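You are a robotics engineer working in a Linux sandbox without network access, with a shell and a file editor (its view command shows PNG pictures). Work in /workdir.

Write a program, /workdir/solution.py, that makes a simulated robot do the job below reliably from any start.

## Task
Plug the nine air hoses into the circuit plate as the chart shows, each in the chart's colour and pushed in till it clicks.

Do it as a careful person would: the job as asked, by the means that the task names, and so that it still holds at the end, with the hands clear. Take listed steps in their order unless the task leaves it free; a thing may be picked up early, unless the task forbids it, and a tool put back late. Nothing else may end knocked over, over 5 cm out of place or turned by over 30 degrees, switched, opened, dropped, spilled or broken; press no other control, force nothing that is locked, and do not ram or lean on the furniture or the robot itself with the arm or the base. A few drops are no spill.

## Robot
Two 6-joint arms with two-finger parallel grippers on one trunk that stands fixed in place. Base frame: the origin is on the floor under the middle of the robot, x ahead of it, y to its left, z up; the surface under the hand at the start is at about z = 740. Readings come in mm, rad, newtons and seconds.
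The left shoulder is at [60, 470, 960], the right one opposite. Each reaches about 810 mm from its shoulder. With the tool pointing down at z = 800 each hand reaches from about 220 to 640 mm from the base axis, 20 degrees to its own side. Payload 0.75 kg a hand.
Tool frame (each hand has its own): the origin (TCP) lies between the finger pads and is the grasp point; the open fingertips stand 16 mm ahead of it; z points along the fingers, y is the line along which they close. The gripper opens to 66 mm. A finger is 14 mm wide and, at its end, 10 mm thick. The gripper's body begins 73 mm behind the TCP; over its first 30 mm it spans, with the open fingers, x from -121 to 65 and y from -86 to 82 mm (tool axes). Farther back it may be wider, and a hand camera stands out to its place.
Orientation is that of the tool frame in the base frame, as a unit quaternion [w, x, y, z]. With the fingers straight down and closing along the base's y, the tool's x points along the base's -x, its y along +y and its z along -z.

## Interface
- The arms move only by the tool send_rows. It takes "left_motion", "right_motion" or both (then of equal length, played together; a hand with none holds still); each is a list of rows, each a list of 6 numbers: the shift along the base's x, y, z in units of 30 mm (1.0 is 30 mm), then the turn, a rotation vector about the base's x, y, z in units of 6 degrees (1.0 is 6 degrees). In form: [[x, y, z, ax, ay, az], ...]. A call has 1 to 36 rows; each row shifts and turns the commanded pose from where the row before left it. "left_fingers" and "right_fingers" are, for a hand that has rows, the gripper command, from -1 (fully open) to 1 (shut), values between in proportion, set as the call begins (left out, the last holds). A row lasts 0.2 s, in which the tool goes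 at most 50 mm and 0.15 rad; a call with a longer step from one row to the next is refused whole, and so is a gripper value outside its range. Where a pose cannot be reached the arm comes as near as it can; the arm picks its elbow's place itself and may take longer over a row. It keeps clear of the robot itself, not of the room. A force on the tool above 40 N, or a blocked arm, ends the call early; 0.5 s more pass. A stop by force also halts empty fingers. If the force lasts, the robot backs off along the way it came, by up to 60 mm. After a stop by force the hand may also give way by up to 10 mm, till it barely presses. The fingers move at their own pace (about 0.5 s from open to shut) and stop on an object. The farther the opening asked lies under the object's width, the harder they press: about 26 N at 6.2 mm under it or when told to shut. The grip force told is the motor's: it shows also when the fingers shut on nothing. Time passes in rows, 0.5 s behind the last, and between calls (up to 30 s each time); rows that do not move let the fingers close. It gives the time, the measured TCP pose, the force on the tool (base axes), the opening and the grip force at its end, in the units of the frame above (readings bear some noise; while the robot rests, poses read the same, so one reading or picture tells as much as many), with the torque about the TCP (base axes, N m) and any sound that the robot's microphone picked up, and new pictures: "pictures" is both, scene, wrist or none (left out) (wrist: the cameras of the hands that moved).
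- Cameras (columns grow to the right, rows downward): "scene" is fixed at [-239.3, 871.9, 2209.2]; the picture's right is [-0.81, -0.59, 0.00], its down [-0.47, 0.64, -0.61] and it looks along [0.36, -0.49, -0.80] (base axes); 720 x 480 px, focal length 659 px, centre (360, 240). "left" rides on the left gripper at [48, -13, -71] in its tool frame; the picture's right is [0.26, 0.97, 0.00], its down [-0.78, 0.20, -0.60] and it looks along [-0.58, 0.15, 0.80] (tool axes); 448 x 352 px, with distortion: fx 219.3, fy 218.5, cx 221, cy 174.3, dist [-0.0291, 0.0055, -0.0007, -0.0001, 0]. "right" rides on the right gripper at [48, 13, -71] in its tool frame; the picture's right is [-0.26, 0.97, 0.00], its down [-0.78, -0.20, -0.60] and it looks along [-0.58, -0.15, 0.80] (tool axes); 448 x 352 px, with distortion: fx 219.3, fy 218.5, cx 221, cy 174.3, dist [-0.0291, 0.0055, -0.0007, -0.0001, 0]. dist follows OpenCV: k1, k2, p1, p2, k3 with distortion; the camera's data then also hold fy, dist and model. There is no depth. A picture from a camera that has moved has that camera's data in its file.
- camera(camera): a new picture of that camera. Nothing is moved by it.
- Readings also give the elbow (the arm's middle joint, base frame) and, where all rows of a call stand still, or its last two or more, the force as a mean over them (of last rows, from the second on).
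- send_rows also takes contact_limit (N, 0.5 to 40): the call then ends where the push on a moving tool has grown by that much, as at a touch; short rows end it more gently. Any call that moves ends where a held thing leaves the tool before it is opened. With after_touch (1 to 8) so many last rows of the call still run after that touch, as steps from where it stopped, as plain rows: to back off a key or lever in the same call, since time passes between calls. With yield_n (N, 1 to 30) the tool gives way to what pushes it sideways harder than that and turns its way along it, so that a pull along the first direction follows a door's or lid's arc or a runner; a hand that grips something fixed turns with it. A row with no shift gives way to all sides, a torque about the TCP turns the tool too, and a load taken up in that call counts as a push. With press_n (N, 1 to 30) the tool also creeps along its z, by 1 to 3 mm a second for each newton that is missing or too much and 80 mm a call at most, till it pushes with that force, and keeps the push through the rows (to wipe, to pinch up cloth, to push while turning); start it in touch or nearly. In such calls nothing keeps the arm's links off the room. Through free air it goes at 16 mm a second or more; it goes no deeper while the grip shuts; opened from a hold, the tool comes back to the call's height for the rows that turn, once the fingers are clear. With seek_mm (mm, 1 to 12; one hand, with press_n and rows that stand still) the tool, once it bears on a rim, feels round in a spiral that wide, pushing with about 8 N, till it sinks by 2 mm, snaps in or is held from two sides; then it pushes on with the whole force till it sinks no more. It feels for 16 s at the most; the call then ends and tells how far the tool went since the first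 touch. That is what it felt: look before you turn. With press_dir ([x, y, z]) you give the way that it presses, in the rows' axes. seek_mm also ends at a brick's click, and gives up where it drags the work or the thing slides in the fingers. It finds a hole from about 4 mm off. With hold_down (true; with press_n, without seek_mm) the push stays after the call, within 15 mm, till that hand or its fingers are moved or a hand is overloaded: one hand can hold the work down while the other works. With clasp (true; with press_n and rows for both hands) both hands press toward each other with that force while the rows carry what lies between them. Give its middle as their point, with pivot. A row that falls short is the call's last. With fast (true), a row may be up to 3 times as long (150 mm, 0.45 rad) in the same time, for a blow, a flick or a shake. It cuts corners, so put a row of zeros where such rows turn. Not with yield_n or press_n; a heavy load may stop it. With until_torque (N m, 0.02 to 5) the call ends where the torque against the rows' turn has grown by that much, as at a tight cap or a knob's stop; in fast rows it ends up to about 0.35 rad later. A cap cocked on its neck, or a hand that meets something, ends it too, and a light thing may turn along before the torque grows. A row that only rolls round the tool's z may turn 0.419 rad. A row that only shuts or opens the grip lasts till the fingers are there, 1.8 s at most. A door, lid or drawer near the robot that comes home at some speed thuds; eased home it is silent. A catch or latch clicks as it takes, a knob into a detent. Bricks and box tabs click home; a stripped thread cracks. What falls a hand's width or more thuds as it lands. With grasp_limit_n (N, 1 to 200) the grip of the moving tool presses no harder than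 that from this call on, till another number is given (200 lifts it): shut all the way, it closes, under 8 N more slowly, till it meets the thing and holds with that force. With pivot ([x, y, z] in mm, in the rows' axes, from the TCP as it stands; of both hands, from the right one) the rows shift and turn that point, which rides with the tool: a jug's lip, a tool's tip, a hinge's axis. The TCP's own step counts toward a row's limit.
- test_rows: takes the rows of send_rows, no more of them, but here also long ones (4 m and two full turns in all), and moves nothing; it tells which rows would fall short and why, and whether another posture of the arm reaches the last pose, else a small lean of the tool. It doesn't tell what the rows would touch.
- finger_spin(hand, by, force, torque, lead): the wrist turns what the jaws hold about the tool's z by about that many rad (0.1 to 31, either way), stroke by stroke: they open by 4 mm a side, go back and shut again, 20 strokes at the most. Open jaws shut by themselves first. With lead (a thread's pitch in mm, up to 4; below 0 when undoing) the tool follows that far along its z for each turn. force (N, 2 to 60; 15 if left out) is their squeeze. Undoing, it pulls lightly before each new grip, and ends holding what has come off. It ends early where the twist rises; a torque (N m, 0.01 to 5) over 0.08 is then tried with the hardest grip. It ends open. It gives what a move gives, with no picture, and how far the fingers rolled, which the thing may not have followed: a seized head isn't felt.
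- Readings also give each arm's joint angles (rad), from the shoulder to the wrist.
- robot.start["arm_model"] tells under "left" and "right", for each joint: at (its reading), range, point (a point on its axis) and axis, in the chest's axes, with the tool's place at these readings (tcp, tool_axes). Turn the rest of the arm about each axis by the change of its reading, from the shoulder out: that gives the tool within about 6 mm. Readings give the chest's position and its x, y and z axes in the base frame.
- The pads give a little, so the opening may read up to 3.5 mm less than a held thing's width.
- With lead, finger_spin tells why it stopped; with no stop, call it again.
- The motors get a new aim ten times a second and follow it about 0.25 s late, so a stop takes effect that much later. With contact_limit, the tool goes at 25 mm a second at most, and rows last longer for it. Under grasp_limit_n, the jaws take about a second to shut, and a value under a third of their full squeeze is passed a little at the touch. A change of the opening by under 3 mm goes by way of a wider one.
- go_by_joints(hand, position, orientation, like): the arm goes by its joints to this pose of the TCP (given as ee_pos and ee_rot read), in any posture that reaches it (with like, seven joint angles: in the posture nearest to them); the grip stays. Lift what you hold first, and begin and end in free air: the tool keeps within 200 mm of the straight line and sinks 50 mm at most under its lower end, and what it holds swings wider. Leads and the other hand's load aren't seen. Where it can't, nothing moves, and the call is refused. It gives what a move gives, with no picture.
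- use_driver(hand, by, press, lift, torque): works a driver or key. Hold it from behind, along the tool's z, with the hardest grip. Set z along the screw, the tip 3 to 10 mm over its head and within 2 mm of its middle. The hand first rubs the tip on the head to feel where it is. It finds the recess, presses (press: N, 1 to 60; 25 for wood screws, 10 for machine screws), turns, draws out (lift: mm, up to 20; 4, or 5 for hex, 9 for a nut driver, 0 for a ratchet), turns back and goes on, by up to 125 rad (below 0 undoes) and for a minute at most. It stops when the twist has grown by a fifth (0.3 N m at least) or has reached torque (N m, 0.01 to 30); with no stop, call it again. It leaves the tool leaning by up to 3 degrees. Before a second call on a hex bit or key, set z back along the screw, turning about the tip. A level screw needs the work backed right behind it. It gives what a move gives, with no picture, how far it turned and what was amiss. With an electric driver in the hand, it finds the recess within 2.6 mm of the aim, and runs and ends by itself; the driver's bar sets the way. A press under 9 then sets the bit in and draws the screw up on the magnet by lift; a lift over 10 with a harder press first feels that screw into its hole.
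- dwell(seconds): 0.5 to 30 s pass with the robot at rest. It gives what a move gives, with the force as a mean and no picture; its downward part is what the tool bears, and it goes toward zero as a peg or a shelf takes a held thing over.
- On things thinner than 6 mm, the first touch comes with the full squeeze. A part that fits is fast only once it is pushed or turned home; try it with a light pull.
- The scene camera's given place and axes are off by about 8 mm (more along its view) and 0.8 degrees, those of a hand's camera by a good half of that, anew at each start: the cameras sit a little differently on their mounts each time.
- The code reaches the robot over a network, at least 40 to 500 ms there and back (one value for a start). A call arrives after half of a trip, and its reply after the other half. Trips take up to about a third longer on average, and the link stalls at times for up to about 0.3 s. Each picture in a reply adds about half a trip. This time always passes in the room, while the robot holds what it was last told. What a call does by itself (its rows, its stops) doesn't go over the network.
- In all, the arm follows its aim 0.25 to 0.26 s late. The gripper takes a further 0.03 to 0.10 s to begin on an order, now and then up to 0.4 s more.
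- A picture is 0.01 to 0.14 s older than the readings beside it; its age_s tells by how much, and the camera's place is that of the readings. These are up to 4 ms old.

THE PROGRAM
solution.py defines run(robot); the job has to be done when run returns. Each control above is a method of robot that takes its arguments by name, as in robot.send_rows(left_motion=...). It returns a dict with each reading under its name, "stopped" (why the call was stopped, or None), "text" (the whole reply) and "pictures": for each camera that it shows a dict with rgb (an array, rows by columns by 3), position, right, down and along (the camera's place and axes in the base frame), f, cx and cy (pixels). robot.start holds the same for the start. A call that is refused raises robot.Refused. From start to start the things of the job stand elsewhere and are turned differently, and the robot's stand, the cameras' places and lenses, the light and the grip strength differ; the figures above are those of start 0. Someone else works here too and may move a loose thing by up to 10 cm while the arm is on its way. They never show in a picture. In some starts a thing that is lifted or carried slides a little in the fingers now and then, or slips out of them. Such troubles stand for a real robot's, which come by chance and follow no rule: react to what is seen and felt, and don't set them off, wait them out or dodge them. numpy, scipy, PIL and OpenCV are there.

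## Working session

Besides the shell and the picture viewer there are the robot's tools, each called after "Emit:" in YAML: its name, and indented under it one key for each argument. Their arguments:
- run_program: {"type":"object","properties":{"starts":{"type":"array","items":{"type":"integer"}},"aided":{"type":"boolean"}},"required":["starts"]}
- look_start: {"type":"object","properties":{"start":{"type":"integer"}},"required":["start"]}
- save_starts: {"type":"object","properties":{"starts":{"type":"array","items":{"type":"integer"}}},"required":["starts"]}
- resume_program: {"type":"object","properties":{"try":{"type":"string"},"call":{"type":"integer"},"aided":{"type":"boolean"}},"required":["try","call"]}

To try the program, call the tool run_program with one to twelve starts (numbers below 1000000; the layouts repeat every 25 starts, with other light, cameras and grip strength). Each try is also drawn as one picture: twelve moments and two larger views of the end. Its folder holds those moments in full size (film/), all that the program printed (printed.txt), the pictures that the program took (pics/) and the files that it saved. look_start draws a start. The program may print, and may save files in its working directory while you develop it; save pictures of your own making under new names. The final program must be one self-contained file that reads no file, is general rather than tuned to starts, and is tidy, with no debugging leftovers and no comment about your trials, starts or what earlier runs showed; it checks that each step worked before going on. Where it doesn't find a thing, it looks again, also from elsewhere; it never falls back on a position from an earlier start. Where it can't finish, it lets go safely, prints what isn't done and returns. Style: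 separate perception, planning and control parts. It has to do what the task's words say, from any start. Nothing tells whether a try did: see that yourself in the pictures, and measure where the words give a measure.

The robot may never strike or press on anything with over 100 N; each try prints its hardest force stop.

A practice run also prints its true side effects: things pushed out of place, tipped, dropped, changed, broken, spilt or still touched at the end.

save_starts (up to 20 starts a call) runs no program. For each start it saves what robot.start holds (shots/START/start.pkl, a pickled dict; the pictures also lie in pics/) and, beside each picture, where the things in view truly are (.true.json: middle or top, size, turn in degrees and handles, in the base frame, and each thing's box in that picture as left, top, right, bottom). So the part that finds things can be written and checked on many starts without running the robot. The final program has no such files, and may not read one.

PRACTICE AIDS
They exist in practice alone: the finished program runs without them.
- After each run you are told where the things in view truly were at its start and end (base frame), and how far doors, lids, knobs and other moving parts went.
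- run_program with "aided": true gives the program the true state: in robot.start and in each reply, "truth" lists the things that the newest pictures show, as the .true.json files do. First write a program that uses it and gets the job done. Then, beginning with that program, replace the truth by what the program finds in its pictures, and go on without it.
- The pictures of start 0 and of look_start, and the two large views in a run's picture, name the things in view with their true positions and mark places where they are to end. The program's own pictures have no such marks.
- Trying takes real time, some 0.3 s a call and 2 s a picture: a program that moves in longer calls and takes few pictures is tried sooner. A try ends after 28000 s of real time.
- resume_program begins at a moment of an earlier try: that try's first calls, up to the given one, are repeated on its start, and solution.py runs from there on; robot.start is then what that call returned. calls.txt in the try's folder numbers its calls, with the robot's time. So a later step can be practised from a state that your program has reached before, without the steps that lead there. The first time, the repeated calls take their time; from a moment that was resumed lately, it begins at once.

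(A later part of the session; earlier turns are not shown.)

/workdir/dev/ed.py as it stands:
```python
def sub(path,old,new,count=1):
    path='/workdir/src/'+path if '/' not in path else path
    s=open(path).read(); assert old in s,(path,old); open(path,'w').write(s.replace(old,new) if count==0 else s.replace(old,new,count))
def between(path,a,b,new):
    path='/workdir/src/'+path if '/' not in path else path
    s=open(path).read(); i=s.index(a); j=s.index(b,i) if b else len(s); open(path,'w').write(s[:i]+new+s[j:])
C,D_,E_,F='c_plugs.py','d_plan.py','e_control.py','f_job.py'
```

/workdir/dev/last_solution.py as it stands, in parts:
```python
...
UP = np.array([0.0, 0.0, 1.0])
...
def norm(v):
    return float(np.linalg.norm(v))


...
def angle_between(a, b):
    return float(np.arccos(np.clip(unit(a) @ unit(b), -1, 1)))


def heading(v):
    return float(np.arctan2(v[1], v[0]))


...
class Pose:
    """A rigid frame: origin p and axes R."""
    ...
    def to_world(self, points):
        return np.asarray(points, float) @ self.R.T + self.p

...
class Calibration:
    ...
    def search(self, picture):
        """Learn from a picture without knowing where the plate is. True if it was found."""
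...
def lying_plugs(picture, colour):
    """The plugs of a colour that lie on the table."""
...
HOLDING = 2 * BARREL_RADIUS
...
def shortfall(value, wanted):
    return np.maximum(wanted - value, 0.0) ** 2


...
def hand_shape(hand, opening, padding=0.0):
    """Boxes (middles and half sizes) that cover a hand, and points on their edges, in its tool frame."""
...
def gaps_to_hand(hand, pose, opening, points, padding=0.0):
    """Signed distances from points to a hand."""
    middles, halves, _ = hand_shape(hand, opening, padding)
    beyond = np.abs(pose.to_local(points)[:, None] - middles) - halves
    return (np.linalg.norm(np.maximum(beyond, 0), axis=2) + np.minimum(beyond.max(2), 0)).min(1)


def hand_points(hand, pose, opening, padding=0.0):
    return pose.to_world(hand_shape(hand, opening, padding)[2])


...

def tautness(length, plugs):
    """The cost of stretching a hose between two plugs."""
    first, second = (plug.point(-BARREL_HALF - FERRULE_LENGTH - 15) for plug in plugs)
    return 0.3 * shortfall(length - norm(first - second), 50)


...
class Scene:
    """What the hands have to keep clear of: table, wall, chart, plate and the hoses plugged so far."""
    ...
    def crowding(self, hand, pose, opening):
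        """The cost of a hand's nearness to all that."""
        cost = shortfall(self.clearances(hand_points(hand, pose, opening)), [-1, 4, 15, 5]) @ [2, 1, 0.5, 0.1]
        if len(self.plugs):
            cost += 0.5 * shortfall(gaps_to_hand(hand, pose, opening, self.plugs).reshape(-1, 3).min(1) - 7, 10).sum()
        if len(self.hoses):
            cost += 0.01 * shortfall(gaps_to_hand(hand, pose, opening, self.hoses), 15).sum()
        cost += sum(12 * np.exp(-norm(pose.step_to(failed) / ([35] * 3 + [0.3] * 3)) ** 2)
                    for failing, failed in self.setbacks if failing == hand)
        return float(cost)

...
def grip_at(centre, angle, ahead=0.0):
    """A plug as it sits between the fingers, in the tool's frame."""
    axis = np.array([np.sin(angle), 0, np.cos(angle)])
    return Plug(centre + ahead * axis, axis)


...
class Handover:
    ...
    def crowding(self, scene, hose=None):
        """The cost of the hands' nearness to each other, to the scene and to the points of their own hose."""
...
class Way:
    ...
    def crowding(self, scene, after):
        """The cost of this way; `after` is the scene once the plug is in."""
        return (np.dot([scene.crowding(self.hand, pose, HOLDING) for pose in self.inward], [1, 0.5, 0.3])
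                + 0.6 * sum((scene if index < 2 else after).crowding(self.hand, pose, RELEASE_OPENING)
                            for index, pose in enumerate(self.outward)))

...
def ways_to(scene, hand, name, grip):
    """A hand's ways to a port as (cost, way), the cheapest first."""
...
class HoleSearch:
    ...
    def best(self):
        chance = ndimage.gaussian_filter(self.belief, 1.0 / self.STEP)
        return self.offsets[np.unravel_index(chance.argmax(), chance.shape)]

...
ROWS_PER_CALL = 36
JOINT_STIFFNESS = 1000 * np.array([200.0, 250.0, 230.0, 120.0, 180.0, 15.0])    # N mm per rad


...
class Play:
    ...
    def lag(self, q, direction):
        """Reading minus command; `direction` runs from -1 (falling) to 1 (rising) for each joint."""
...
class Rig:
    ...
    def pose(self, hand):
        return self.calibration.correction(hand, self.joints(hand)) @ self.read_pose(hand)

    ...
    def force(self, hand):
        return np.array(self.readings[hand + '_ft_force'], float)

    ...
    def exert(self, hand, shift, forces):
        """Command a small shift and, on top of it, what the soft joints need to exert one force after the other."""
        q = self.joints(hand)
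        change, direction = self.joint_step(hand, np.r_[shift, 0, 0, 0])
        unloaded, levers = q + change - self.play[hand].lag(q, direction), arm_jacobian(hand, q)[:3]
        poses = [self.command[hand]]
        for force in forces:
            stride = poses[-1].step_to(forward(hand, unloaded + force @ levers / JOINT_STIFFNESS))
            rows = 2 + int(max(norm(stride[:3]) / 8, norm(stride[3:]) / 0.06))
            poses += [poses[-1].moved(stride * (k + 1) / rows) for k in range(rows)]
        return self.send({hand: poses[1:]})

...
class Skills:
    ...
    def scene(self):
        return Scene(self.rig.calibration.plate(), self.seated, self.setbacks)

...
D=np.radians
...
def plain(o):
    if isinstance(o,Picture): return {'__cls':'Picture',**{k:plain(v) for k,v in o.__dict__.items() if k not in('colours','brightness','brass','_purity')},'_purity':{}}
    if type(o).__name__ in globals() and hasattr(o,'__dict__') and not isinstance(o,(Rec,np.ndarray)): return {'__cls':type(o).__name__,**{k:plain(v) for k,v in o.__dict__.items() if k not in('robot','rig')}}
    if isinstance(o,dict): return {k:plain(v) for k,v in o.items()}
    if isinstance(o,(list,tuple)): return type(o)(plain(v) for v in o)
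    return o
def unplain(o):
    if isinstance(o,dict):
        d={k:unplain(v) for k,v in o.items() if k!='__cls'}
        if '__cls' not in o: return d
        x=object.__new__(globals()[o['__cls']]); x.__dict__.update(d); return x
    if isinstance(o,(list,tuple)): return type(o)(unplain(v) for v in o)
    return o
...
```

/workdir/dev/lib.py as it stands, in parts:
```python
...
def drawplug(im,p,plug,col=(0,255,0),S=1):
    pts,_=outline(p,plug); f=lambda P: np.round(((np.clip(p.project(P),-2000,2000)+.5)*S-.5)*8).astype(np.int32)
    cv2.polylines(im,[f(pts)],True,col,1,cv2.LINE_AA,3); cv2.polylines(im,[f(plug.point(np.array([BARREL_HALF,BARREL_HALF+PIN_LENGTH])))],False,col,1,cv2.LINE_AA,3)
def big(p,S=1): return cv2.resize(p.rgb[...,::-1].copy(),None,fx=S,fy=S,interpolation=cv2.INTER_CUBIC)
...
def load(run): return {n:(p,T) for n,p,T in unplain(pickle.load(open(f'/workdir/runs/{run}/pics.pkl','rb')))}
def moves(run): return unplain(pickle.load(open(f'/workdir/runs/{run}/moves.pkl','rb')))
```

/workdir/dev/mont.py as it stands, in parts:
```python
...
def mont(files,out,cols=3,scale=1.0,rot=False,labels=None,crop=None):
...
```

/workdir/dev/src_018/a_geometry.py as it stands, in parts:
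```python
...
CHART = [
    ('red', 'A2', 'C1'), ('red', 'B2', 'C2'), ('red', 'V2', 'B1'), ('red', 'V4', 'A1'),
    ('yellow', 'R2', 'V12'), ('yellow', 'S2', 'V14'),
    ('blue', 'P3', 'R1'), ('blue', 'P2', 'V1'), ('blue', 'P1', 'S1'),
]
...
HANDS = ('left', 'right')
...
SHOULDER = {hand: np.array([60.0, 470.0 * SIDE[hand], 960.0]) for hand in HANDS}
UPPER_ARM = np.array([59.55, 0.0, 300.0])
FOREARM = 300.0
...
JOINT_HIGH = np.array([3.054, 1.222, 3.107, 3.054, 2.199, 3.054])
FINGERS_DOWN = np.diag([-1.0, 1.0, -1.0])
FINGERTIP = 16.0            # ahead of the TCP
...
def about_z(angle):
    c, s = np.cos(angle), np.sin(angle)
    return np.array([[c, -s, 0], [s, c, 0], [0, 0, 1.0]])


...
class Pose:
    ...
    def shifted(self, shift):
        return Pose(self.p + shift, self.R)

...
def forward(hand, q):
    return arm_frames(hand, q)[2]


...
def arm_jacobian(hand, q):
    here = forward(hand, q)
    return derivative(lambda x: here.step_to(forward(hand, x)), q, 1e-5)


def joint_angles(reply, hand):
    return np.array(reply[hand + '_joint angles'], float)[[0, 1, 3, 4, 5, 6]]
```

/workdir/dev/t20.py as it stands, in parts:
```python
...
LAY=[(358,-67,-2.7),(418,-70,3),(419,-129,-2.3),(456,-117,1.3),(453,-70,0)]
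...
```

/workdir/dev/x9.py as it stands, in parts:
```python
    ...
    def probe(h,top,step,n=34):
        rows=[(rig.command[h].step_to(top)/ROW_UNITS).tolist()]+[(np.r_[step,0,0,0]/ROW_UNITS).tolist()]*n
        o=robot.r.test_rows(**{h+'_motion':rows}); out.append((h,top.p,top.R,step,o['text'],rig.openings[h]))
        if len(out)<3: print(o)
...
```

```bash
cd /workdir; export OMP_NUM_THREADS=1 OPENBLAS_NUM_THREADS=1; cat > dev/t28.py <<'E'
exec(open('dev/lib.py').read())
import re
out=pickle.load(open('runs/020_start0/probe.pkl','rb')); D_=[]
for h,p,R,step,t,op in out:
    m=re.search(r"\(row (\d+): ([^;]*);",t)
    az,tilt=np.degrees(heading(R[:,2])),np.degrees(angle_between(R[:,2],-UP))
    if not m: print(op,p,f'az{az:.0f} t{tilt:.0f}','free'); D_.append((op,Pose(p+34*step,R),False)); continue
    k=int(m.group(1))-1; pos=p+k*step; pts=hand_points(h,Pose(pos,R),op)
    if 'body' in m.group(2): D_.append((op,Pose(p+(k-.5)*step,R),True))
    if tilt<1 or abs(tilt-54)<1: print(op,pos,f'az{az:.0f} t{tilt:.0f}',m.group(2)[-12:])
pickle.dump(plain(D_),open('dev/body.pkl','wb'))
from scipy.optimize import minimize
def gap(op,pose,X,Z):
    mid,half,_=hand_shape('left',op); g=np.array(list(itertools.product(np.linspace(-1,1,7),repeat=3)))
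    pts=pose.to_world((mid[:,None]+half[:,None]*g).reshape(-1,3)); d=pts[:,[0,2]]-[X,Z]
    dd=np.linalg.norm(np.maximum(d,0),axis=1)+np.minimum(d.max(1),0); return dd.min(),dd.argmin()//len(g)
for X,Z in ((180,828),(185,828),(190,828)):
    print(X,Z,[(round(gap(op,p,X,Z)[0]),gap(op,p,X,Z)[1].item()) for op,p,hit in D_ if hit][::2])
E
python3 dev/t28.py | cut -c1-900 | grep -v free
```

```text
13 [ 60.  50. 846.] az0 t0 robot's body
13 [120.  50. 846.] az0 t0 robot's body
13 [160.  50. 846.] az0 t0 robot's body
13 [180.  50. 846.] az0 t0 robot's body
13 [200.  50. 818.] az0 t0 robot's body
13 [214.  50. 780.] az0 t0 robot's body
13 [206.  50. 800.] az0 t0 robot's body
13 [198.  50. 820.] az0 t0 robot's body
13 [290. -20. 790.] az0 t54 robot's body
13 [280. -20. 810.] az0 t54 robot's body
13 [280. -20. 830.] az0 t54 robot's body
13 [295. -20. 790.] az-20 t54 robot's body
13 [275. -20. 810.] az-20 t54 robot's body
13 [280. -20. 830.] az-20 t54 robot's body
13 [300. -20. 790.] az-40 t54 robot's body
13 [280. -20. 810.] az-40 t54 robot's body
13 [265. -20. 830.] az-40 t54 robot's body
13 [400. -20. 790.] az-60 t54 he shoulder)
13 [400. -20. 810.] az-60 t54 he shoulder)
13 [400. -20. 830.] az-60 t54 he shoulder)
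13 [400. -20. 850.] az-60 t54 he shoulder)
13 [400. -20. 790.] az-75 t54 he shoulder)
13 [400. -20. 810.] az-75 t54 this posture
13 [400. -20. 830.] az-75 t54 this posture
13 [400. -20. 850.] az-75 t54 this posture
13 [400. -20. 790.] az-90 t54 this posture
13 [400. -20. 810.] az-90 t54 this posture
13 [400. -20. 850.] az-90 t54 this posture
13 [230. -20. 790.] az-105 t54 robot's body
13 [400. -20. 810.] az-105 t54 this posture
13 [400. -20. 830.] az-105 t54 this posture
13 [400. -20. 850.] az-105 t54 this posture
13 [400. -20. 790.] az-120 t54 this posture
13 [400. -20. 810.] az-120 t54 this posture
13 [400. -20. 830.] az-120 t54 this posture
13 [400. -20. 850.] az-120 t54 this posture
26 [ 60.  50. 846.] az0 t0 robot's body
26 [120.  50. 846.] az0 t0 robot's body
26 [160.  50. 846.] az0 t0 robot's body
26 [180.  50. 846.] az0 t0 robot's body
26 [200.  50. 846.] az0 t0 robot's body
26 [218.  50. 780.] az0 t0 robot's body
26 [214.  50. 800.] az0 t0 robot's body
26 [202.  50. 820.] az0 t0 robot's body
26 [280. -20. 810.] az0 t54 robot's body
26 [275. -20. 810.] az-20 t54 robot's body
26 [280. -20. 810.] az-40 t54 robot's body
26 [400. -20. 810.] az-60 t54 he shoulder)
26 [400. -20. 810.] az-75 t54 this posture
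26 [400. -20. 810.] az-90 t54 this posture
26 [400. -20. 810.] az-105 t54 this posture
26 [400. -20. 810.] az-120 t54 this posture
180 828 [(4, 4), (4, 4), (-2, 8), (0, 9), (-12, 1), (-3, 1), (1, 1), (-3, 1), (3, 1), (-4, 1), (-15, 1), (0, 3), (-11, 1), (-2, 1), (-1, 0), (-4, 1), (1, 0), (1, 1), (-6, 1), (4, 4), (4, 4), (4, 7), (0, 9), (-11, 1), (-5, 1)]
185 828 [(4, 4), (4, 4), (-3, 7), (-4, 8), (-14, 1), (-8, 1), (-1, 1), (-8, 1), (1, 1), (-6, 1), (-16, 1), (-2, 3), (-13, 1), (-7, 1), (-2, 0), (-6, 1), (-2, 0), (1, 1), (-9, 1), (4, 4), (4, 4), (4, 7), (-2, 8), (-13, 1), (-10, 1)]
190 828 [(4, 4), (4, 4), (-8, 7), (-9, 8), (-17, 1), (-13, 1), (-3, 1), (-13, 1), (1, 1), (-9, 1), (-18, 1), (-2, 3), (-15, 1), (-11, 1), (-4, 0), (-6, 1), (-2, 0), (1, 1), (-9, 1), (4, 4), (4, 4), (4, 7), (-7, 8), (-16, 1), (-12, 1)]
```

```bash
cd /workdir; export OMP_NUM_THREADS=1 OPENBLAS_NUM_THREADS=1; cat dev/t20.py; python3 - <<'E'
exec(open('dev/ed.py').read())
sub('a_geometry.py',"UPPER_ARM =","PLATFORM_EDGE = np.array([180.0, 0.0, 830.0])      # the front upper edge of the platform that carries the arms\nUPPER_ARM =")
sub(D_,'''def tautness(''','''def platform_gap(hand, pose, opening):
    """The distance between a hand and the robot's own platform."""
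    if pose.p[0] > PLATFORM_EDGE[0] + 250 or pose.p[2] > PLATFORM_EDGE[2] + 180:
        return np.inf
    edge = PLATFORM_EDGE + np.outer(pose.p[1] + np.arange(-200, 201, 10), [0, 1, 0])
    beyond = (hand_points(hand, pose, opening) - PLATFORM_EDGE)[:, [0, 2]]
    return min(gaps_to_hand(hand, pose, opening, edge).min(), beyond.max(1).min())


def tautness(''')
sub(D_,'''[-1, 4, 15, 5]) @ [2, 1, 0.5, 0.1]
''','''[-1, 4, 15, 5]) @ [2, 1, 0.5, 0.1]
        cost += 0.5 * shortfall(platform_gap(hand, pose, opening), 12)
''')
sub(D_,'''        return (np.dot([scene.crowding(self.hand, pose, HOLDING) for pose in self.inward], [1, 0.5, 0.3])
''','''        pushing = self.inward[0].shifted(-30 * UP)      # the command that makes the soft joints push hard enough
        return (np.dot([scene.crowding(self.hand, pose, HOLDING) for pose in self.inward], [1, 0.5, 0.3])
                + 0.5 * shortfall(platform_gap(self.hand, pushing, HOLDING), 10)
''')
E
time python3 dev/t20.py 0
```

```text
exec(open('/workdir/dev/lib.py').read())
def desc(w,sc):
    after=sc.with_ports(w.name); ps=[(p,HOLDING,sc) for p in w.inward]+[(p,RELEASE_OPENING,sc if i<2 else after) for i,p in enumerate(w.outward)]
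    hard=min((gaps_to_hand(w.hand,p,o,sc.plugs).min()-7 for p,o,s in ps),default=99) if len(sc.plugs) else 99
    soft=min(gaps_to_hand(w.hand,p,o,s.hoses).min() if len(s.hoses) else 99 for p,o,s in ps)
    return f'{w.hand[0]}:{w.name:3s} az{np.degrees(w.azimuth):4.0f} sh{w.seated[1]:.2f} q4{w.seated[4]:5.2f} h{hard:3.0f} s{soft:3.0f}'
def show(scene,colour,ports):
    t=time.time(); cost,roles=plan_roles(scene,colour,ports); t=time.time()-t
    if not roles: return 999,'none'
    (h,a),(k,b)=roles
    grips={h:AIR_GRIP,OTHER[h]:NECK_GRIP if h==k else AIR_GRIP}
    _,(w,q)=plan_first_plug(scene,colour,h,(a,b),grips); half=scene.with_ports(a); w2=ways_to(half,k,b,AIR_GRIP)[0][1]
    T=forward(OTHER[h],q); s=f'{cost:4.0f} {desc(w,scene)} | {desc(w2,half)} | wait {(T.p-w.port).round()} az{np.degrees(heading(T.R[:,2])):.0f} t{t:.1f}'
    if h==k:
        c,H=plan_neck_handover(half,colour,OTHER[h],a); s+=f' neck {c:.0f} {(H.place-w.port).round()} az{np.degrees(H.azimuth):.0f}'
    return cost,s
LAY=[(358,-67,-2.7),(418,-70,3),(419,-129,-2.3),(456,-117,1.3),(453,-70,0)]
if __name__=='__main__':
  for x,y,yaw in [LAY[int(i)] for i in sys.argv[1]]:
    scene=Scene(Pose([x,y,792.5],about_z(D(yaw)))); print(x,y)
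    for colour,*ports in [CHART[int(i)] for i in (sys.argv[2] if len(sys.argv)>2 else '012345678')]:
        print(show(scene,colour,ports)[1]); scene=scene.with_ports(*ports)
358 -67
   4 r:A2  az  25 sh1.03 q4 0.61 h 99 s 99 | l:C1  az-100 sh0.97 q4 1.11 h 41 s 40 | wait [ 72.   6. 135.] az-110 t1.0
   4 l:B2  az -18 sh0.96 q4 0.67 h 67 s 69 | r:C2  az  92 sh1.01 q4 0.91 h 15 s 26 | wait [87. 43. 75.] az90 t3.6
   3 l:V2  az -10 sh1.05 q4 0.94 h 47 s 57 | r:B1  az  40 sh0.53 q4-0.41 h 24 s 34 | wait [ 63. -41. 135.] az110 t1.7
   4 l:A1  az -32 sh0.67 q4-0.36 h 14 s 21 | r:V4  az -20 sh0.89 q4 1.22 h 16 s 23 | wait [-54. -92. 105.] az50 t2.6
   3 r:R2  az  40 sh0.39 q4-0.63 h 73 s 78 | l:V12 az -25 sh1.02 q4 0.73 h 17 s 22 | wait [-37.  67. 135.] az-70 t1.9
   3 r:V14 az  32 sh0.64 q4-0.49 h 14 s 16 | l:S2  az -55 sh0.48 q4-0.48 h 60 s 43 | wait [-37.  67.  75.] az-70 t2.8
  16 r:R1  az  32 sh0.35 q4-0.70 h 13 s 26 | r:P3  az  85 sh0.43 q4-0.69 h 23 s 10 | wait [-67. 119. 105.] az-70 t4.2 neck 0 [-87.  50.  42.] az55
  55 r:V1  az -20 sh0.79 q4 1.21 h 13 s 12 | l:P2  az -85 sh0.66 q4-0.40 h 24 s-10 | wait [ 37.  67. 135.] az-110 t5.6
  64 l:P1  az -78 sh0.58 q4-0.41 h 12 s-13 | l:S1  az -85 sh0.47 q4-0.63 h 12 s 18 | wait [-72.  -6.  75.] az70 t5.4 neck 0 [-50.  87.  62.] az-70
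real	0m39.517s
user	0m39.337s
sys	0m0.132s
```

```bash
cd /workdir; export OMP_NUM_THREADS=1 OPENBLAS_NUM_THREADS=1; cat > dev/t29.py <<'E'
exec(open('dev/lib.py').read())
import re
D_=unplain(pickle.load(open('dev/body.pkl','rb')))
print([(int(np.degrees(heading(p.R[:,2]))),int(round(np.degrees(angle_between(p.R[:,2],-UP)))),int(p.p[2]),round(platform_gap('left',p,op))) for op,p,hit in D_ if hit and op==13])
# commanded poses in runs: blocked or not
for run in ('019_start26','019_start48','019_start25','019_start43'):
    L={int(l.split()[0]):l for l in open(f'runs/{run}/log.txt') if l[0].isdigit()}
    B=[];Fr=[]
    for n,h,c,o,k in moves(run):
        g=platform_gap(h,c,13)
        if g>30: continue
        m=re.search(r"robot's body; short by ([\d.]+)",L[n]); 
        rows=re.search(r'"row ([\d, ]+) \(',L[n])
        if m and h+' hand out' in L[n]:
            if ',' not in rows.group(1): B.append((round(g),round(float(m.group(1))),int(np.degrees(heading(c.R[:,2]))),int(np.degrees(angle_between(c.R[:,2],-UP)))))
        else: Fr.append(round(g))
    print(run,'blocked',sorted(B)[::-1][:14],'free',sorted(Fr)[:20])
E
python3 dev/t29.py
```

```text
[(0, 0, 848, 2), (0, 0, 848, 2), (0, 0, 848, 2), (0, 0, 848, 2), (0, 0, 820, -4), (0, 0, 780, -5), (0, 0, 800, -2), (0, 0, 820, -4), (0, 44, 790, -13), (0, 44, 810, -6), (0, 54, 790, -4), (0, 54, 810, -13), (0, 54, 830, -2), (0, 62, 790, 1), (0, 62, 810, -3), (0, 62, 830, -9), (0, 62, 850, 1), (-19, 44, 790, -13), (-19, 44, 810, -5), (-20, 54, 790, -3), (-20, 54, 810, -13), (-20, 54, 830, -3), (-20, 62, 790, -3), (-20, 62, 810, -6), (-20, 62, 830, -11), (-20, 62, 850, 0), (-40, 44, 790, -2), (-40, 44, 810, -5), (-40, 54, 790, -1), (-40, 54, 810, -5), (-40, 54, 830, -4), (-40, 62, 790, -3), (-40, 62, 810, 0), (-40, 62, 830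, -11), (-40, 62, 850, -1), (-59, 44, 790, -1), (-59, 44, 810, -6), (-105, 54, 790, -11)]
019_start26 blocked [(2, 5, -46, 43), (-1, 3, -15, 43), (-2, 4, -10, 55), (-3, 4, -13, 47), (-4, 6, -9, 55), (-4, 4, -5, 48), (-5, 3, 17, 61), (-5, 3, 4, 60), (-6, 4, 18, 63), (-6, 4, 3, 60), (-6, 4, -9, 54), (-6, 3, -14, 47), (-6, 3, -18, 55), (-7, 6, 4, 55)] free [-18, -17, -17, -16, -16, -16, -16, -16, -16, -15, -14, -14, -14, -13, -13, -12, -12, -12, -11, -11]
019_start48 blocked [(20, 13, -3, 56), (13, 5, 0, 60), (13, 5, 0, 60), (12, 5, 0, 60), (10, 6, -1, 59), (10, 5, -1, 58), (10, 4, -1, 58), (9, 5, -1, 59), (8, 6, -2, 57), (6, 5, -1, 57), (6, 5, -1, 57), (6, 4, -56, 57), (6, 4, -65, 53), (5, 6, -2, 57)] free [-15, -15, -14, -14, -13, -13, -13, -13, -11, -11, -11, -11, -10, -10, -10, -10, -10, -9, -9, -9]
019_start25 blocked [(28, 9, -10, 46), (27, 8, -11, 45), (-14, 4, -7, 56), (-15, 6, -7, 50), (-15, 5, -7, 55), (-15, 5, -7, 55), (-15, 5, -7, 55), (-15, 3, -7, 50), (-16, 6, -6, 50), (-17, 6, -6, 50), (-17, 6, -6, 50)] free [-14, -13, -11, -9, -9, -9, -8, -8, -8, -7, -7, -6, -6, -6, -5, -5, -4, -3, -1, 0]
019_start43 blocked [] free [19, 25, 26, 28, 29]
```

```bash
cd /workdir; export OMP_NUM_THREADS=1 OPENBLAS_NUM_THREADS=1; python3 - <<'E'
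exec(open('dev/ed.py').read())
sub('a_geometry.py',"FINGERS_DOWN =","JOINT_STIFFNESS = 1000 * np.array([200.0, 250.0, 230.0, 120.0, 180.0, 15.0])    # N mm per rad\nFINGERS_DOWN =")
sub(E_,"JOINT_STIFFNESS = 1000 * np.array([200.0, 250.0, 230.0, 120.0, 180.0, 15.0])    # N mm per rad\n","")
sub('a_geometry.py','''def joint_angles(''','''def deflection(hand, q, force):
    """How far the soft joints have to be commanded beyond q for the tool to exert a force."""
    return force @ arm_jacobian(hand, q)[:3] / JOINT_STIFFNESS


def joint_angles(''')
sub(E_,"""        unloaded, levers = q + change - self.play[hand].lag(q, direction), arm_jacobian(hand, q)[:3]
""","""        unloaded = q + change - self.play[hand].lag(q, direction)
""")
sub(E_,"unloaded + force @ levers / JOINT_STIFFNESS","unloaded + deflection(hand, q, force)")
sub(D_,"self.inward[0].shifted(-30 * UP)      # the command that makes the soft joints push hard enough","forward(self.hand, self.seated + deflection(self.hand, self.seated, -15 * UP))")
E
python3 - <<'E'
import pickle,numpy as np
np.set_printoptions(precision=1,suppress=True,linewidth=200)
print(pickle.load(open('/workdir/dev/layouts.pkl','rb')))
E
cat > dev/t30.py <<'E'
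exec(open('/workdir/dev/t20.py').read().split("if __name__")[0])
x,y,yaw=LAY[int(sys.argv[1])]; G=grip_at([1.5,0,9.5],D(float(sys.argv[2]))); plate=Pose([x,y,792.5],about_z(D(yaw)))
@lru_cache(None)
def wc(seated,hand,name):
    w=ways_to(Scene(plate,seated),hand,name,G); return (w[0][0],np.degrees(w[0][1].azimuth)) if w else (999,0)
def hose(done,i):
    seated=frozenset(p for j in done for p in CHART[j][1:]); best=[]
    for (a,b),(h,k) in itertools.product(itertools.permutations(CHART[i][1:]),itertools.product(HANDS,repeat=2)):
        A,B=wc(seated,h,a),wc(seated|{a},k,b); best.append((A[0]+B[0]+6*(h==k),f'{h[0]}:{a}({A[1]:.0f},{A[0]:.0f}) {k[0]}:{b}({B[1]:.0f},{B[0]:.0f})'))
    return min(best)
res=[]
for perm in itertools.permutations(range(4,9)):
    done=[0,1,2,3]; tot=0; txt=[]
    for i in perm: c,t=hose(tuple(sorted(done)),i); tot+=c; txt.append(t); done.append(i)
    res.append((tot,perm,txt))
res.sort(); pickle.dump(res,open(f'dev/order_{sys.argv[1]}_{sys.argv[2]}.pkl','wb'))
for r in res[:5]: print(round(r[0]),r[1],' | '.join(r[2]))
E
(python3 dev/t30.py 0 54 > /tmp/a.txt & python3 dev/t30.py 0 46 > /tmp/b.txt; wait); cat /tmp/a.txt /tmp/b.txt
```

```text
{0: (array([357.7, -67.3, 792.5,  -0. ]), [[515.0, 175.0], [274.0, 176.0], [275.0, 211.0], [515.0, 217.0], [600.0, 228.0], [315.0, 284.0], [252.0, 307.0], [542.0, 316.0], [298.0, 351.0], [588.0, 365.0]]), 1: (array([356.2, -67. , 792.5,   0. ]), [[375.0, 193.0], [665.0, 201.0], [235.0, 210.0], [309.0, 242.0], [549.0, 248.0], [316.0, 273.0], [607.0, 289.0], [443.0, 304.0], [618.0, 329.0], [339.0, 410.0]]), 2: (array([355.5, -62.5, 792.4,   0. ]), [[300.0, 167.0], [540.0, 171.0], [528.0, 194.0], [500.0, 215.0], [259.0, 216.0], [278.0, 256.0], [568.0, 260.0], [347.0, 286.0], [637.0, 310.0], [275.0, 311.0]]),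 3: (array([362. , -71. , 792.6,   0. ]), [[505.0, 170.0], [265.0, 179.0], [284.0, 223.0], [524.0, 228.0], [658.0, 288.0], [239.0, 290.0], [527.0, 326.0], [592.0, 373.0], [303.0, 374.0], [405.0, 425.0]]), 4: (array([ 419.4, -129. ,  792.5,   -0. ]), [[324.0, 124.0], [564.0, 144.0], [446.0, 152.0], [685.0, 179.0], [604.0, 212.0], [313.0, 216.0], [595.0, 263.0], [714.0, 285.0], [316.0, 347.0], [434.0, 361.0]]), 5: (array([362.5, -66.8, 792.4,  -0. ]), [[286.0, 169.0], [527.0, 176.0], [326.0, 216.0], [627.0, 239.0], [338.0, 267.0], [559.0, 271.0], [274.0, 334.0], [637.0, 337.0], [348.0, 363.0], [550.0, 396.0]]), 6: (array([365. , -70.6, 792.4,  -0. ]), [[260.0, 186.0], [500.0, 187.0], [631.0, 207.0], [289.0, 225.0], [529.0, 225.0], [518.0, 259.0], [637.0, 291.0], [234.0, 319.0], [364.0, 321.0], [351.0, 343.0]]), 7: (array([ 416.5, -127.2,  792.4,   -0. ]), [[584.0, 135.0], [344.0, 140.0], [317.0, 173.0], [557.0, 187.0], [671.0, 199.0], [382.0, 228.0], [288.0, 255.0], [370.0, 287.0], [660.0, 301.0], [564.0, 344.0]]), 8: (array([ 456.1, -116.6,  792.5,    0. ]), [[580.0, 137.0], [340.0, 153.0], [583.0, 184.0], [344.0, 212.0], [635.0, 218.0], [346.0, 246.0], [645.0, 258.0], [356.0, 290.0], [692.0, 313.0], [402.0, 328.0]]), 9: (array([399.8, -79.1, 792.4,  -0. ]), [[638.0, 187.0], [398.0, 199.0], [325.0, 212.0], [565.0, 214.0], [313.0, 269.0], [604.0, 274.0], [648.0, 305.0], [357.0, 308.0], [692.0, 387.0], [402.0, 411.0]]), 10: (array([ 404.6, -113.7,  792.4,    0. ]), [[584.0, 123.0], [344.0, 141.0], [340.0, 178.0], [702.0, 181.0], [580.0, 184.0], [415.0, 221.0], [597.0, 281.0], [307.0, 286.0], [384.0, 294.0], [674.0, 297.0]]), 11: (array([359.8, -64.8, 792.7,   0. ]), [[281.0, 180.0], [521.0, 180.0], [273.0, 211.0], [513.0, 211.0], [680.0, 246.0], [521.0, 259.0], [232.0, 288.0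], [636.0, 312.0], [404.0, 337.0], [362.0, 409.0]]), 12: (array([355.6, -72.7, 792.4,   0. ]), [[473.0, 176.0], [233.0, 194.0], [345.0, 242.0], [584.0, 260.0], [300.0, 290.0], [590.0, 305.0], [388.0, 306.0], [297.0, 372.0], [670.0, 376.0], [587.0, 398.0]]), 13: (array([ 418. , -115. ,  792.5,    0. ]), [[519.0, 119.0], [631.0, 151.0], [283.0, 165.0], [391.0, 168.0], [312.0, 210.0], [603.0, 215.0], [708.0, 246.0], [419.0, 272.0], [608.0, 320.0], [327.0, 393.0]]), 14: (array([417.5, -65.9, 792.6,   0. ]), [[341.0, 175.0], [581.0, 183.0], [609.0, 203.0], [694.0, 213.0], [370.0, 221.0], [407.0, 254.0], [285.0, 318.0], [575.0, 331.0], [397.0, 333.0], [686.0, 360.0]]), 15: (array([370.5, -68.3, 792.5,   0. ]), [[538.0, 182.0], [298.0, 199.0], [603.0, 214.0], [323.0, 254.0], [614.0, 256.0], [394.0, 300.0], [555.0, 315.0], [271.0, 320.0], [629.0, 363.0], [345.0, 426.0]]), 16: (array([361.5, -73. , 792.6,  -0. ]), [[513.0, 173.0], [273.0, 179.0], [614.0, 205.0], [374.0, 222.0], [312.0, 280.0], [603.0, 281.0], [672.0, 293.0], [260.0, 323.0], [392.0, 368.0], [543.0, 387.0]]), 17: (array([418.2, -69.7, 792.6,   0.1]), [[640.0, 186.0], [554.0, 190.0], [402.0, 220.0], [316.0, 220.0], [565.0, 270.0], [663.0, 277.0], [283.0, 303.0], [691.0, 333.0], [401.0, 346.0], [463.0, 409.0]]), 18: (None, [[346.0, 168.0], [585.0, 196.0], [399.0, 219.0], [692.0, 238.0], [405.0, 278.0], [627.0, 290.0], [345.0, 316.0], [726.0, 317.0], [625.0, 388.0], [468.0, 430.0]]), 19: (array([410.1, -66.1, 792.5,   0. ]), [[280.0, 182.0], [521.0, 182.0], [289.0, 222.0], [529.0, 230.0], [668.0, 235.0], [379.0, 267.0], [426.0, 302.0], [714.0, 344.0], [361.0, 370.0], [651.0, 385.0]]), 20: (array([ 409.1, -121.6,  792.2,    0. ]), [[537.0, 115.0], [376.0, 149.0], [544.0, 163.0], [613.0, 165.0], [310.0, 193.0], [720.0,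 222.0], [282.0, 237.0], [355.0, 321.0], [456.0, 324.0], [550.0, 325.0]]), 21: (array([363.6, -69.5, 792.5,  -0. ]), [[283.0, 177.0], [523.0, 190.0], [622.0, 225.0], [387.0, 238.0], [547.0, 279.0], [256.0, 281.0], [616.0, 299.0], [522.0, 312.0], [357.0, 343.0], [233.0, 344.0]]), 22: (array([362.1, -68.7, 792.3,  -0. ]), [[250.0, 167.0], [489.0, 190.0], [371.0, 198.0], [234.0, 217.0], [659.0, 234.0], [473.0, 237.0], [646.0, 289.0], [357.0, 314.0], [607.0, 326.0], [322.0, 384.0]]), 23: (None, [[329.0, 161.0], [482.0, 192.0], [556.0, 232.0], [245.0, 236.0], [634.0, 240.0], [345.0, 267.0], [610.0, 312.0], [320.0, 329.0], [329.0, 373.0], [619.0, 374.0]]), 24: (array([ 418.3, -118.5,  792.4,    0. ]), [[308.0, 112.0], [548.0, 136.0], [689.0, 176.0], [573.0, 205.0], [332.0, 207.0], [603.0, 251.0], [712.0, 288.0], [430.0, 294.0], [329.0, 344.0], [578.0, 371.0]])}
31 (5, 8, 7, 4, 6) r:V14(-20,2) l:S2(-55,1) | l:S1(-85,2) r:P1(85,2) | r:P2(85,2) r:V1(55,1) | r:R2(40,1) r:V12(48,1) | r:P3(85,2) r:R1(32,1)
46 (5, 8, 4, 7, 6) r:V14(-20,2) l:S2(-55,1) | l:S1(-85,2) r:P1(85,2) | r:R2(40,1) r:V12(48,1) | r:V1(40,1) r:P2(85,16) | r:P3(85,2) r:R1(32,1)
49 (4, 6, 7, 8, 5) l:V12(-25,2) r:R2(40,1) | l:P3(-100,2) r:R1(32,1) | r:V1(-20,2) l:P2(-85,2) | l:P1(-85,2) l:S1(-85,2) | l:V14(-100,24) l:S2(-92,2)
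52 (4, 5, 8, 7, 6) l:V12(-25,2) r:R2(40,1) | r:V14(-20,2) l:S2(-55,1) | l:S1(-85,2) r:P1(85,13) | r:V1(40,1) r:P2(85,16) | r:P3(85,2) r:R1(32,1)
52 (5, 4, 8, 7, 6) r:V14(-20,2) l:S2(-55,1) | l:V12(-25,2) r:R2(40,1) | l:S1(-85,2) r:P1(85,13) | r:V1(40,1) r:P2(85,16) | r:P3(85,2) r:R1(32,1)
39 (5, 8, 7, 4, 6) l:V14(20,2) r:S2(-5,2) | l:S1(-78,2) r:P1(85,2) | r:V1(32,2) r:P2(85,2) | r:V12(63,2) r:R2(40,2) | r:P3(85,2) r:R1(32,2)
45 (4, 5, 8, 7, 6) l:V12(-32,2) r:R2(40,2) | l:V14(20,2) r:S2(-5,2) | l:S1(-78,2) r:P1(100,7) | r:V1(32,2) r:P2(78,10) | r:P3(85,2) r:R1(32,2)
45 (5, 4, 8, 7, 6) l:V14(20,2) r:S2(-5,2) | l:V12(-32,2) r:R2(40,2) | l:S1(-78,2) r:P1(100,7) | r:V1(32,2) r:P2(78,10) | r:P3(85,2) r:R1(32,2)
46 (5, 8, 4, 7, 6) l:V14(20,2) r:S2(-5,2) | l:S1(-78,2) r:P1(85,2) | r:V12(63,2) r:R2(40,2) | r:V1(32,2) r:P2(78,10) | r:P3(85,2) r:R1(32,2)
53 (4, 6, 7, 8, 5) l:V12(-32,2) r:R2(40,2) | l:P3(-100,2) r:R1(32,2) | r:V1(-20,4) l:P2(-108,2) | l:P1(-123,2) l:S1(-130,2) | l:V14(-100,21) l:S2(-100,2)
```

```bash
cd /workdir; export OMP_NUM_THREADS=1 OPENBLAS_NUM_THREADS=1; (for l in 1 2; do python3 dev/t30.py $l 54; done > /tmp/a.txt & for l in 3 4; do python3 dev/t30.py $l 54; done > /tmp/b.txt; wait); python3 - <<'E'
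import pickle
R=[{p:(c,t) for c,p,t in pickle.load(open(f'dev/order_{l}_54.pkl','rb'))} for l in range(5)]
for p in sorted(R[0],key=lambda p:sum(r[p][0] for r in R))[:6]: print(p,[round(r[p][0]) for r in R])
print([round(min(c for c,t in r.values())) for r in R])
for r in R: print(' | '.join(r[(5,8,7,4,6)][1]))
for r in R: p=min(r,key=lambda p:r[p][0]); print(p,' | '.join(r[p][1]))
E
awk '$1==664{on=1} $1==680{exit} on' runs/019_start48/log.txt | cut -c1-200
```

```text
(4, 6, 7, 5, 8) [68, 14, 20, 20, 16]
(5, 8, 7, 4, 6) [31, 28, 29, 29, 27]
(5, 4, 8, 7, 6) [52, 23, 29, 29, 23]
(4, 5, 8, 7, 6) [52, 23, 29, 29, 23]
(5, 8, 4, 7, 6) [46, 28, 29, 29, 27]
(4, 7, 5, 6, 8) [74, 19, 25, 25, 21]
[31, 14, 20, 20, 15]
r:V14(-20,2) l:S2(-55,1) | l:S1(-85,2) r:P1(85,2) | r:P2(85,2) r:V1(55,1) | r:R2(40,1) r:V12(48,1) | r:P3(85,2) r:R1(32,1)
r:V14(-12,2) l:S2(-48,1) | l:S1(-55,1) r:P1(55,1) | r:V1(48,1) l:P2(-2,6) | r:R2(32,1) r:V12(40,1) | r:P3(48,1) r:R1(32,1)
l:S2(-40,2) r:V14(40,1) | l:S1(-55,1) r:P1(55,1) | r:V1(40,1) r:P2(48,1) | r:R2(25,1) r:V12(40,1) | r:P3(48,1) r:R1(25,1)
l:S2(-63,2) r:V14(32,2) | l:S1(-48,1) r:P1(48,1) | r:V1(40,1) r:P2(48,1) | r:R2(25,1) r:V12(32,1) | r:P3(40,1) r:R1(25,1)
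l:S2(-48,1) r:V14(-12,2) | l:S1(-55,1) r:P1(55,1) | r:V1(55,1) l:P2(-2,5) | r:R2(32,1) r:V12(40,1) | r:P3(48,1) r:R1(25,1)
(5, 8, 7, 4, 6) r:V14(-20,2) l:S2(-55,1) | l:S1(-85,2) r:P1(85,2) | r:P2(85,2) r:V1(55,1) | r:R2(40,1) r:V12(48,1) | r:P3(85,2) r:R1(32,1)
(4, 5, 6, 7, 8) l:V12(-32,2) r:R2(32,1) | r:V14(-12,2) l:S2(-48,1) | l:P3(-18,2) r:R1(32,1) | r:V1(-20,2) l:P2(-10,2) | l:S1(-55,1) r:P1(-20,2)
(5, 4, 6, 7, 8) l:S2(-40,2) r:V14(40,1) | r:R2(25,1) r:V12(40,1) | l:P3(-40,2) r:R1(25,1) | r:V1(-20,2) l:P2(-18,2) | l:S1(-55,1) r:P1(-20,2)
(4, 5, 6, 7, 8) r:R2(25,1) r:V12(32,1) | l:S2(-63,2) r:V14(32,2) | l:P3(-48,2) r:R1(25,1) | r:V1(-20,2) l:P2(-25,2) | l:S1(-48,1) r:P1(-20,2)
(4, 5, 6, 7, 8) l:V12(-40,3) r:R2(32,1) | l:S2(-48,1) r:V14(-12,2) | l:P3(-18,2) r:R1(25,1) | r:V1(-20,2) l:P2(-10,2) | l:S1(-55,1) r:P1(-20,2)
664 send_rows t=1054.5 right n=2 p=[357.3, -63.0, 837.8] F=[-2.2, -7.7, 2.5] w=12.3   
665 send_rows t=1055.5 right n=2 p=[356.6, -63.5, 832.9] F=[-1.8, -7.7, 2.2] w=12.3   
   # above [-0.2  -0.73  3.88] for [0. 0. 0.]
666 send_rows t=1056.8 right n=3 p=[355.3, -61.6, 827.5] F=[-4.2, -4.9, 6.6] w=12.5   
   # landing [-1.85  0.74 -1.45]
667 send_rows t=1057.8 right n=2 p=[355.0, -61.1, 826.2] F=[-0.5, -1.5, 7.5] w=12.3   
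   # push 5 [-1.79  1.78 -2.74]
668 send_rows t=1058.8 right n=2 p=[354.9, -60.9, 824.2] F=[-1.9, -6.4, 13.9] w=12.3   
   # push 8 [-1.8   1.72 -4.68]
669 send_rows t=1059.9 right n=2 p=[355.1, -60.8, 820.5] F=[-0.7, 1.8, 10.7] w=12.3   {'heard': 'snap'}
   # push 11 [-1.57  1.61 -8.34]
   # SEATED V1 right 0 [-1.85  0.74 -1.45] [-2.02  0.98 -8.34]
670 send_rows t=1061.3 right n=4 p=[355.1, -60.8, 820.4] F=[1.0, 4.5, -0.8] w=12.3   
   # >> let_go right
671 send_rows t=1063.1 right n=3 p=[355.0, -60.8, 820.4] F=[-0.1, -1.1, 0.7] w=26.4 {'right_fingers': 0.21212121212121215}  
672 send_rows t=1065.0 right n=6 p=[304.5, -44.4, 847.1] F=[0.0, 0.0, -4.9] w=26.4   
673 send_rows t=1067.5 right n=16 p=[337.3, -144.6, 934.5] F=[-1.7, 0.7, -3.4] w=30.4  stopped in row 9 (right hand): the force on the tool passed its limit at 40 N (the readings are from after the 
   # TROUBLE a move was stopped: stopped in row 9 (right hand): the force on the tool passed its limit at 40 N (the readings are from after the stop); the commanded pose is now the measured one
   # >> regroup
674 dwell t=1069.1  {'seconds': 1.0}  
675 send_rows t=1070.5 right n=3 p=[337.9, -143.6, 934.6] F=[-0.9, 1.1, -5.0] w=27.5 {'right_fingers': 0.21212121212121215}  
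676 send_rows t=1072.3 right n=6 p=[314.6, -121.4, 988.5] F=[0.5, 1.0, -4.4] w=26.3   {'heard': 'pop'}
677 send_rows t=1074.9 right n=9 p=[340.4, -335.8, 1039.6] F=[5.2, 2.3, 2.4] w=26.2   
678 camera {'camera': 'left'}
   # CHECKPOINT 678 678
   # >> bring_second left P2
679 send_rows t=1082.0 left n=28 p=[269.2, -82.2, 877.8] F=[0.0, -2.0, 3.0] w=12.4   
   # >> plug_in
```

```bash
cd /workdir; export OMP_NUM_THREADS=1 OPENBLAS_NUM_THREADS=1; awk '$1==658{on=1} $1==664{exit} on' runs/019_start48/log.txt | cut -c1-220; grep -E "camera|held|SEATED|TROUBLE|>> (plug_in|let_go|bring)|heard" runs/019_start48/log.txt | tail -42 | cut -c1-150 | grep -v "^[0-9]* camera" ; python3 - <<'E'
exec(open('dev/lib.py').read())
P=load('019_start48'); ks=list(P); print(ks[-32:])
ns=[663,678,681]+[k for k in ks if k>780][:2]+ks[-1:]
mont([big(P[n][0]) for n in ns],'v/m.png',3,1,True,[str(n) for n in ns])
E
```

```text
658 camera {'camera': 'right'}
   # expected [ 3.2  0.  10.8] ax[0.83 0.01 0.56] q0.73 ang 55.6 got [ 4.1 -0.2  9.5] ax[ 0.88 -0.01  0.48] q0.75 ang 61.3
659 send_rows t=1039.0 left n=5 p=[293.1, 146.6, 1149.6] F=[5.7, -7.9, 5.3] w=12.4   
   # CHECKPOINT 659 659
   # >> bring_first right ('V1', 'P2')
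660 send_rows t=1049.8 left n=28 p=[391.3, -1.3, 970.7] F=[-6.4, 5.1, 0.2] w=12.4 right n=28 p=[355.9, -64.5, 917.3] F=[1.3, 1.2, 2.0] w=12.3   
661 send_rows t=1051.7 left n=6 p=[391.5, -2.4, 917.4] F=[0.5, -1.1, 2.2] w=12.4 right n=6 p=[356.0, -64.2, 863.3] F=[-0.2, 1.4, 2.3] w=12.3   
   # >> plug_in
662 send_rows t=1053.1 right n=4 p=[356.6, -64.1, 846.0] F=[-1.2, -6.8, 3.0] w=12.3   
663 camera {'camera': 'right'}
   # held [ 4.   0.1 10. ] ax[0.88 0.01 0.48] q0.81 ang 61.3 port True [0.35 0.23 0.49]
   # held [ 8.  -0.  12.4] ax[ 0.84 -0.01  0.55] q0.94 ang 56.7 port True [0.42 0.3  0.66]
   # held [-0.1 -0.5 11.3] ax[0.83 0.01 0.56] q0.71 ang 55.9 port True [0.47 0.22 0.72]
   # SEATED P1 right 3 [ 0.09 -0.13 -0.73] [ -4.59  -0.93 -10.26]
   # >> let_go right
   # >> bring_second left S1
   # >> plug_in
   # held [-2.   0.7 14.3] ax[0.82 0.01 0.57] q0.83 ang 55.4 port True [-0.28 -0.05 -0.22]
   # held [-1.6  0.8 14.3] ax[0.83 0.01 0.56] q0.83 ang 56.0 port True [-0.22 -0.05 -0.2 ]
   # held [-2.   1.1 14.5] ax[0.83 0.   0.56] q0.83 ang 56.0 port True [-0.18 -0.11 -0.05]
   # TROUBLE the plug does not click into S1
   # >> bring_second left S1
   # >> plug_in
   # held [-1.6  1.  14. ] ax[0.84 0.01 0.54] q0.77 ang 57.2 port True [ 0.16 -0.2   0.08]
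   # held [-1.8  0.8 13.4] ax[0.85 0.02 0.53] q0.81 ang 58.2 port True [ 0.15 -0.    0.26]
   # held [-2.1  1.  13.9] ax[0.85 0.01 0.52] q0.83 ang 58.4 port True [ 0.25 -0.08  0.39]
   # TROUBLE the plug does not click into S1
   # >> bring_second left S1
   # >> plug_in
   # held [-1.9  0.8 14.4] ax[0.86 0.01 0.52] q0.85 ang 59.0 port True [0.13 0.21 0.14]
   # held [-1.7  0.6 13.6] ax[ 0.85 -0.01  0.53] q0.77 ang 58.2 port True [0.05 0.04 0.08]
   # held [-1.4  0.8 13.8] ax[0.85 0.   0.53] q0.79 ang 58.3 port True [ 0.03  0.12 -0.01]
   # TROUBLE the plug does not click into S1
   # >> bring_second left S1
   # >> plug_in
   # held [-1.8  0.5 13.9] ax[0.86 0.   0.52] q0.60 ang 58.9 port True [-0.74 -0.02  0.07]
1073 send_rows t=1559.9 left n=2 p=[286.3, 75.1, 806.0] F=[-4.2, 6.9, 18.4] w=12.3   {'heard': 'snap'}
   # SEATED S1 left 0 [-0.53  0.17 -3.18] [-0.09  0.43 -8.75]
   # >> let_go left
[644, 649, 651, 653, 658, 663, 678, 681, 704, 717, 719, 721, 727, 732, 734, 736, 741, 746, 789, 826, 857, 892, 924, 927, 960, 980, 1001, 1004, 1024, 1044, 1065, 1068]
```

View /workdir/v/m.png

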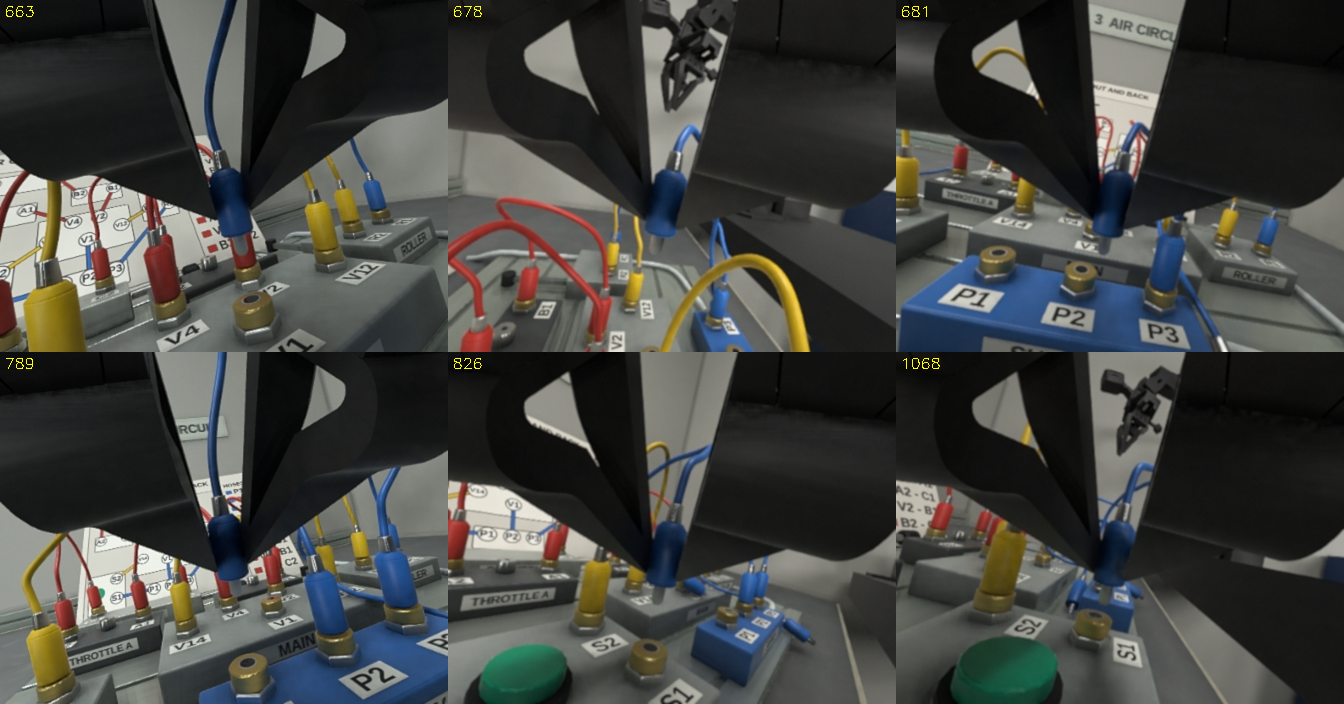

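```bash
cd /workdir; export OMP_NUM_THREADS=1 OPENBLAS_NUM_THREADS=1; for s in 27 34 29 33; do echo == $s; grep -B9 "TROUBLE" runs/019_start$s/log.txt | grep -E "camera|TROUBLE|ax\[" | cut -c1-100 | head -14| paste -sd' ' | sed 's/camera {.camera.: .\(right\|left\).}//g; s/  */ /g' ; done
```

```text
== 27
146 148 150 # [451.1 658.8 748.3] ax[-0.37 -0.92 0.1 ] q0.34 ang -75.5 left 54.0 153 # TROUBLE the plug is not where it was 159 161 163 # [450.3 658.1 748.6] ax[-0.46 -0.88 0.11] q0.38 ang -76.9 left 54.0 166 # TROUBLE the plug is not where it was 178 180 
== 34
301 303 # [394.7 201.5 746.9] ax[ 1. -0.04 -0.03] q0.60 ang 91.8 left 54.0 306 # TROUBLE the plug is not where it was 312 314 316 # [394.3 201.2 745.4] ax[ 1. -0.05 -0.02] q0.56 ang 91.3 left 54.0 319 # TROUBLE the plug is not where it was 325 327 329 
== 29
353 355 357 # [451.2 156.8 744. ] ax[ 0.95 -0.32 -0.01] q0.29 ang 90.7 left 54.0 360 # TROUBLE the plug is not where it was 576 578 # [718.1 286.8 745.3] ax[ 0.98 -0.16 -0.14] q0.94 ang 98.2 left 54.0 581 583 # TROUBLE the plug is not where it was
== 33
218 220 222 # [553.9 668.6 748.6] ax[-0.26 -0.96 0.1 ] q0.37 ang -68.6 left 90.0 225 # TROUBLE the plug is not where it was
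```

```bash
cd /workdir; export OMP_NUM_THREADS=1 OPENBLAS_NUM_THREADS=1; cat > dev/t31.py <<'E'
exec(open('dev/lib.py').read())
ims=[];lab=[]
for a in sys.argv[1:]:
    run,col,*ns=a.split(':'); P=load(run)
    for n in map(int,ns):
        p=P[n][0]; im=big(p); L=lying_plugs(p,col)
        for pl in L: drawplug(im,p,pl)
        print(run,n,p.hand,[(pl.centre.round().tolist(),round(float(pl.quality),2)) for pl in L]); ims.append(im); lab.append(f'{run} {n}')
mont(ims,'v/m.png',3,1,True,lab)
E
grep -E "camera|>> pick" runs/019_start27/log.txt | sed -n '/^13[0-9] /,/^153/p' | cut -c1-30 | paste -sd' '; grep -E "camera|>> pick" runs/019_start34/log.txt | sed -n '/^29[0-9] /,/^316/p' | cut -c1-30| paste -sd' '
```

```text
290 camera {'camera': 'left'}    # >> pick 301 camera {'camera': 'left'} 303 camera {'camera': 'right'} 306 camera {'camera': 'left'}    # >> pick 312 camera {'camera': 'left'} 314 camera {'camera': 'right'} 316 camera {'camera': 'right'}
```

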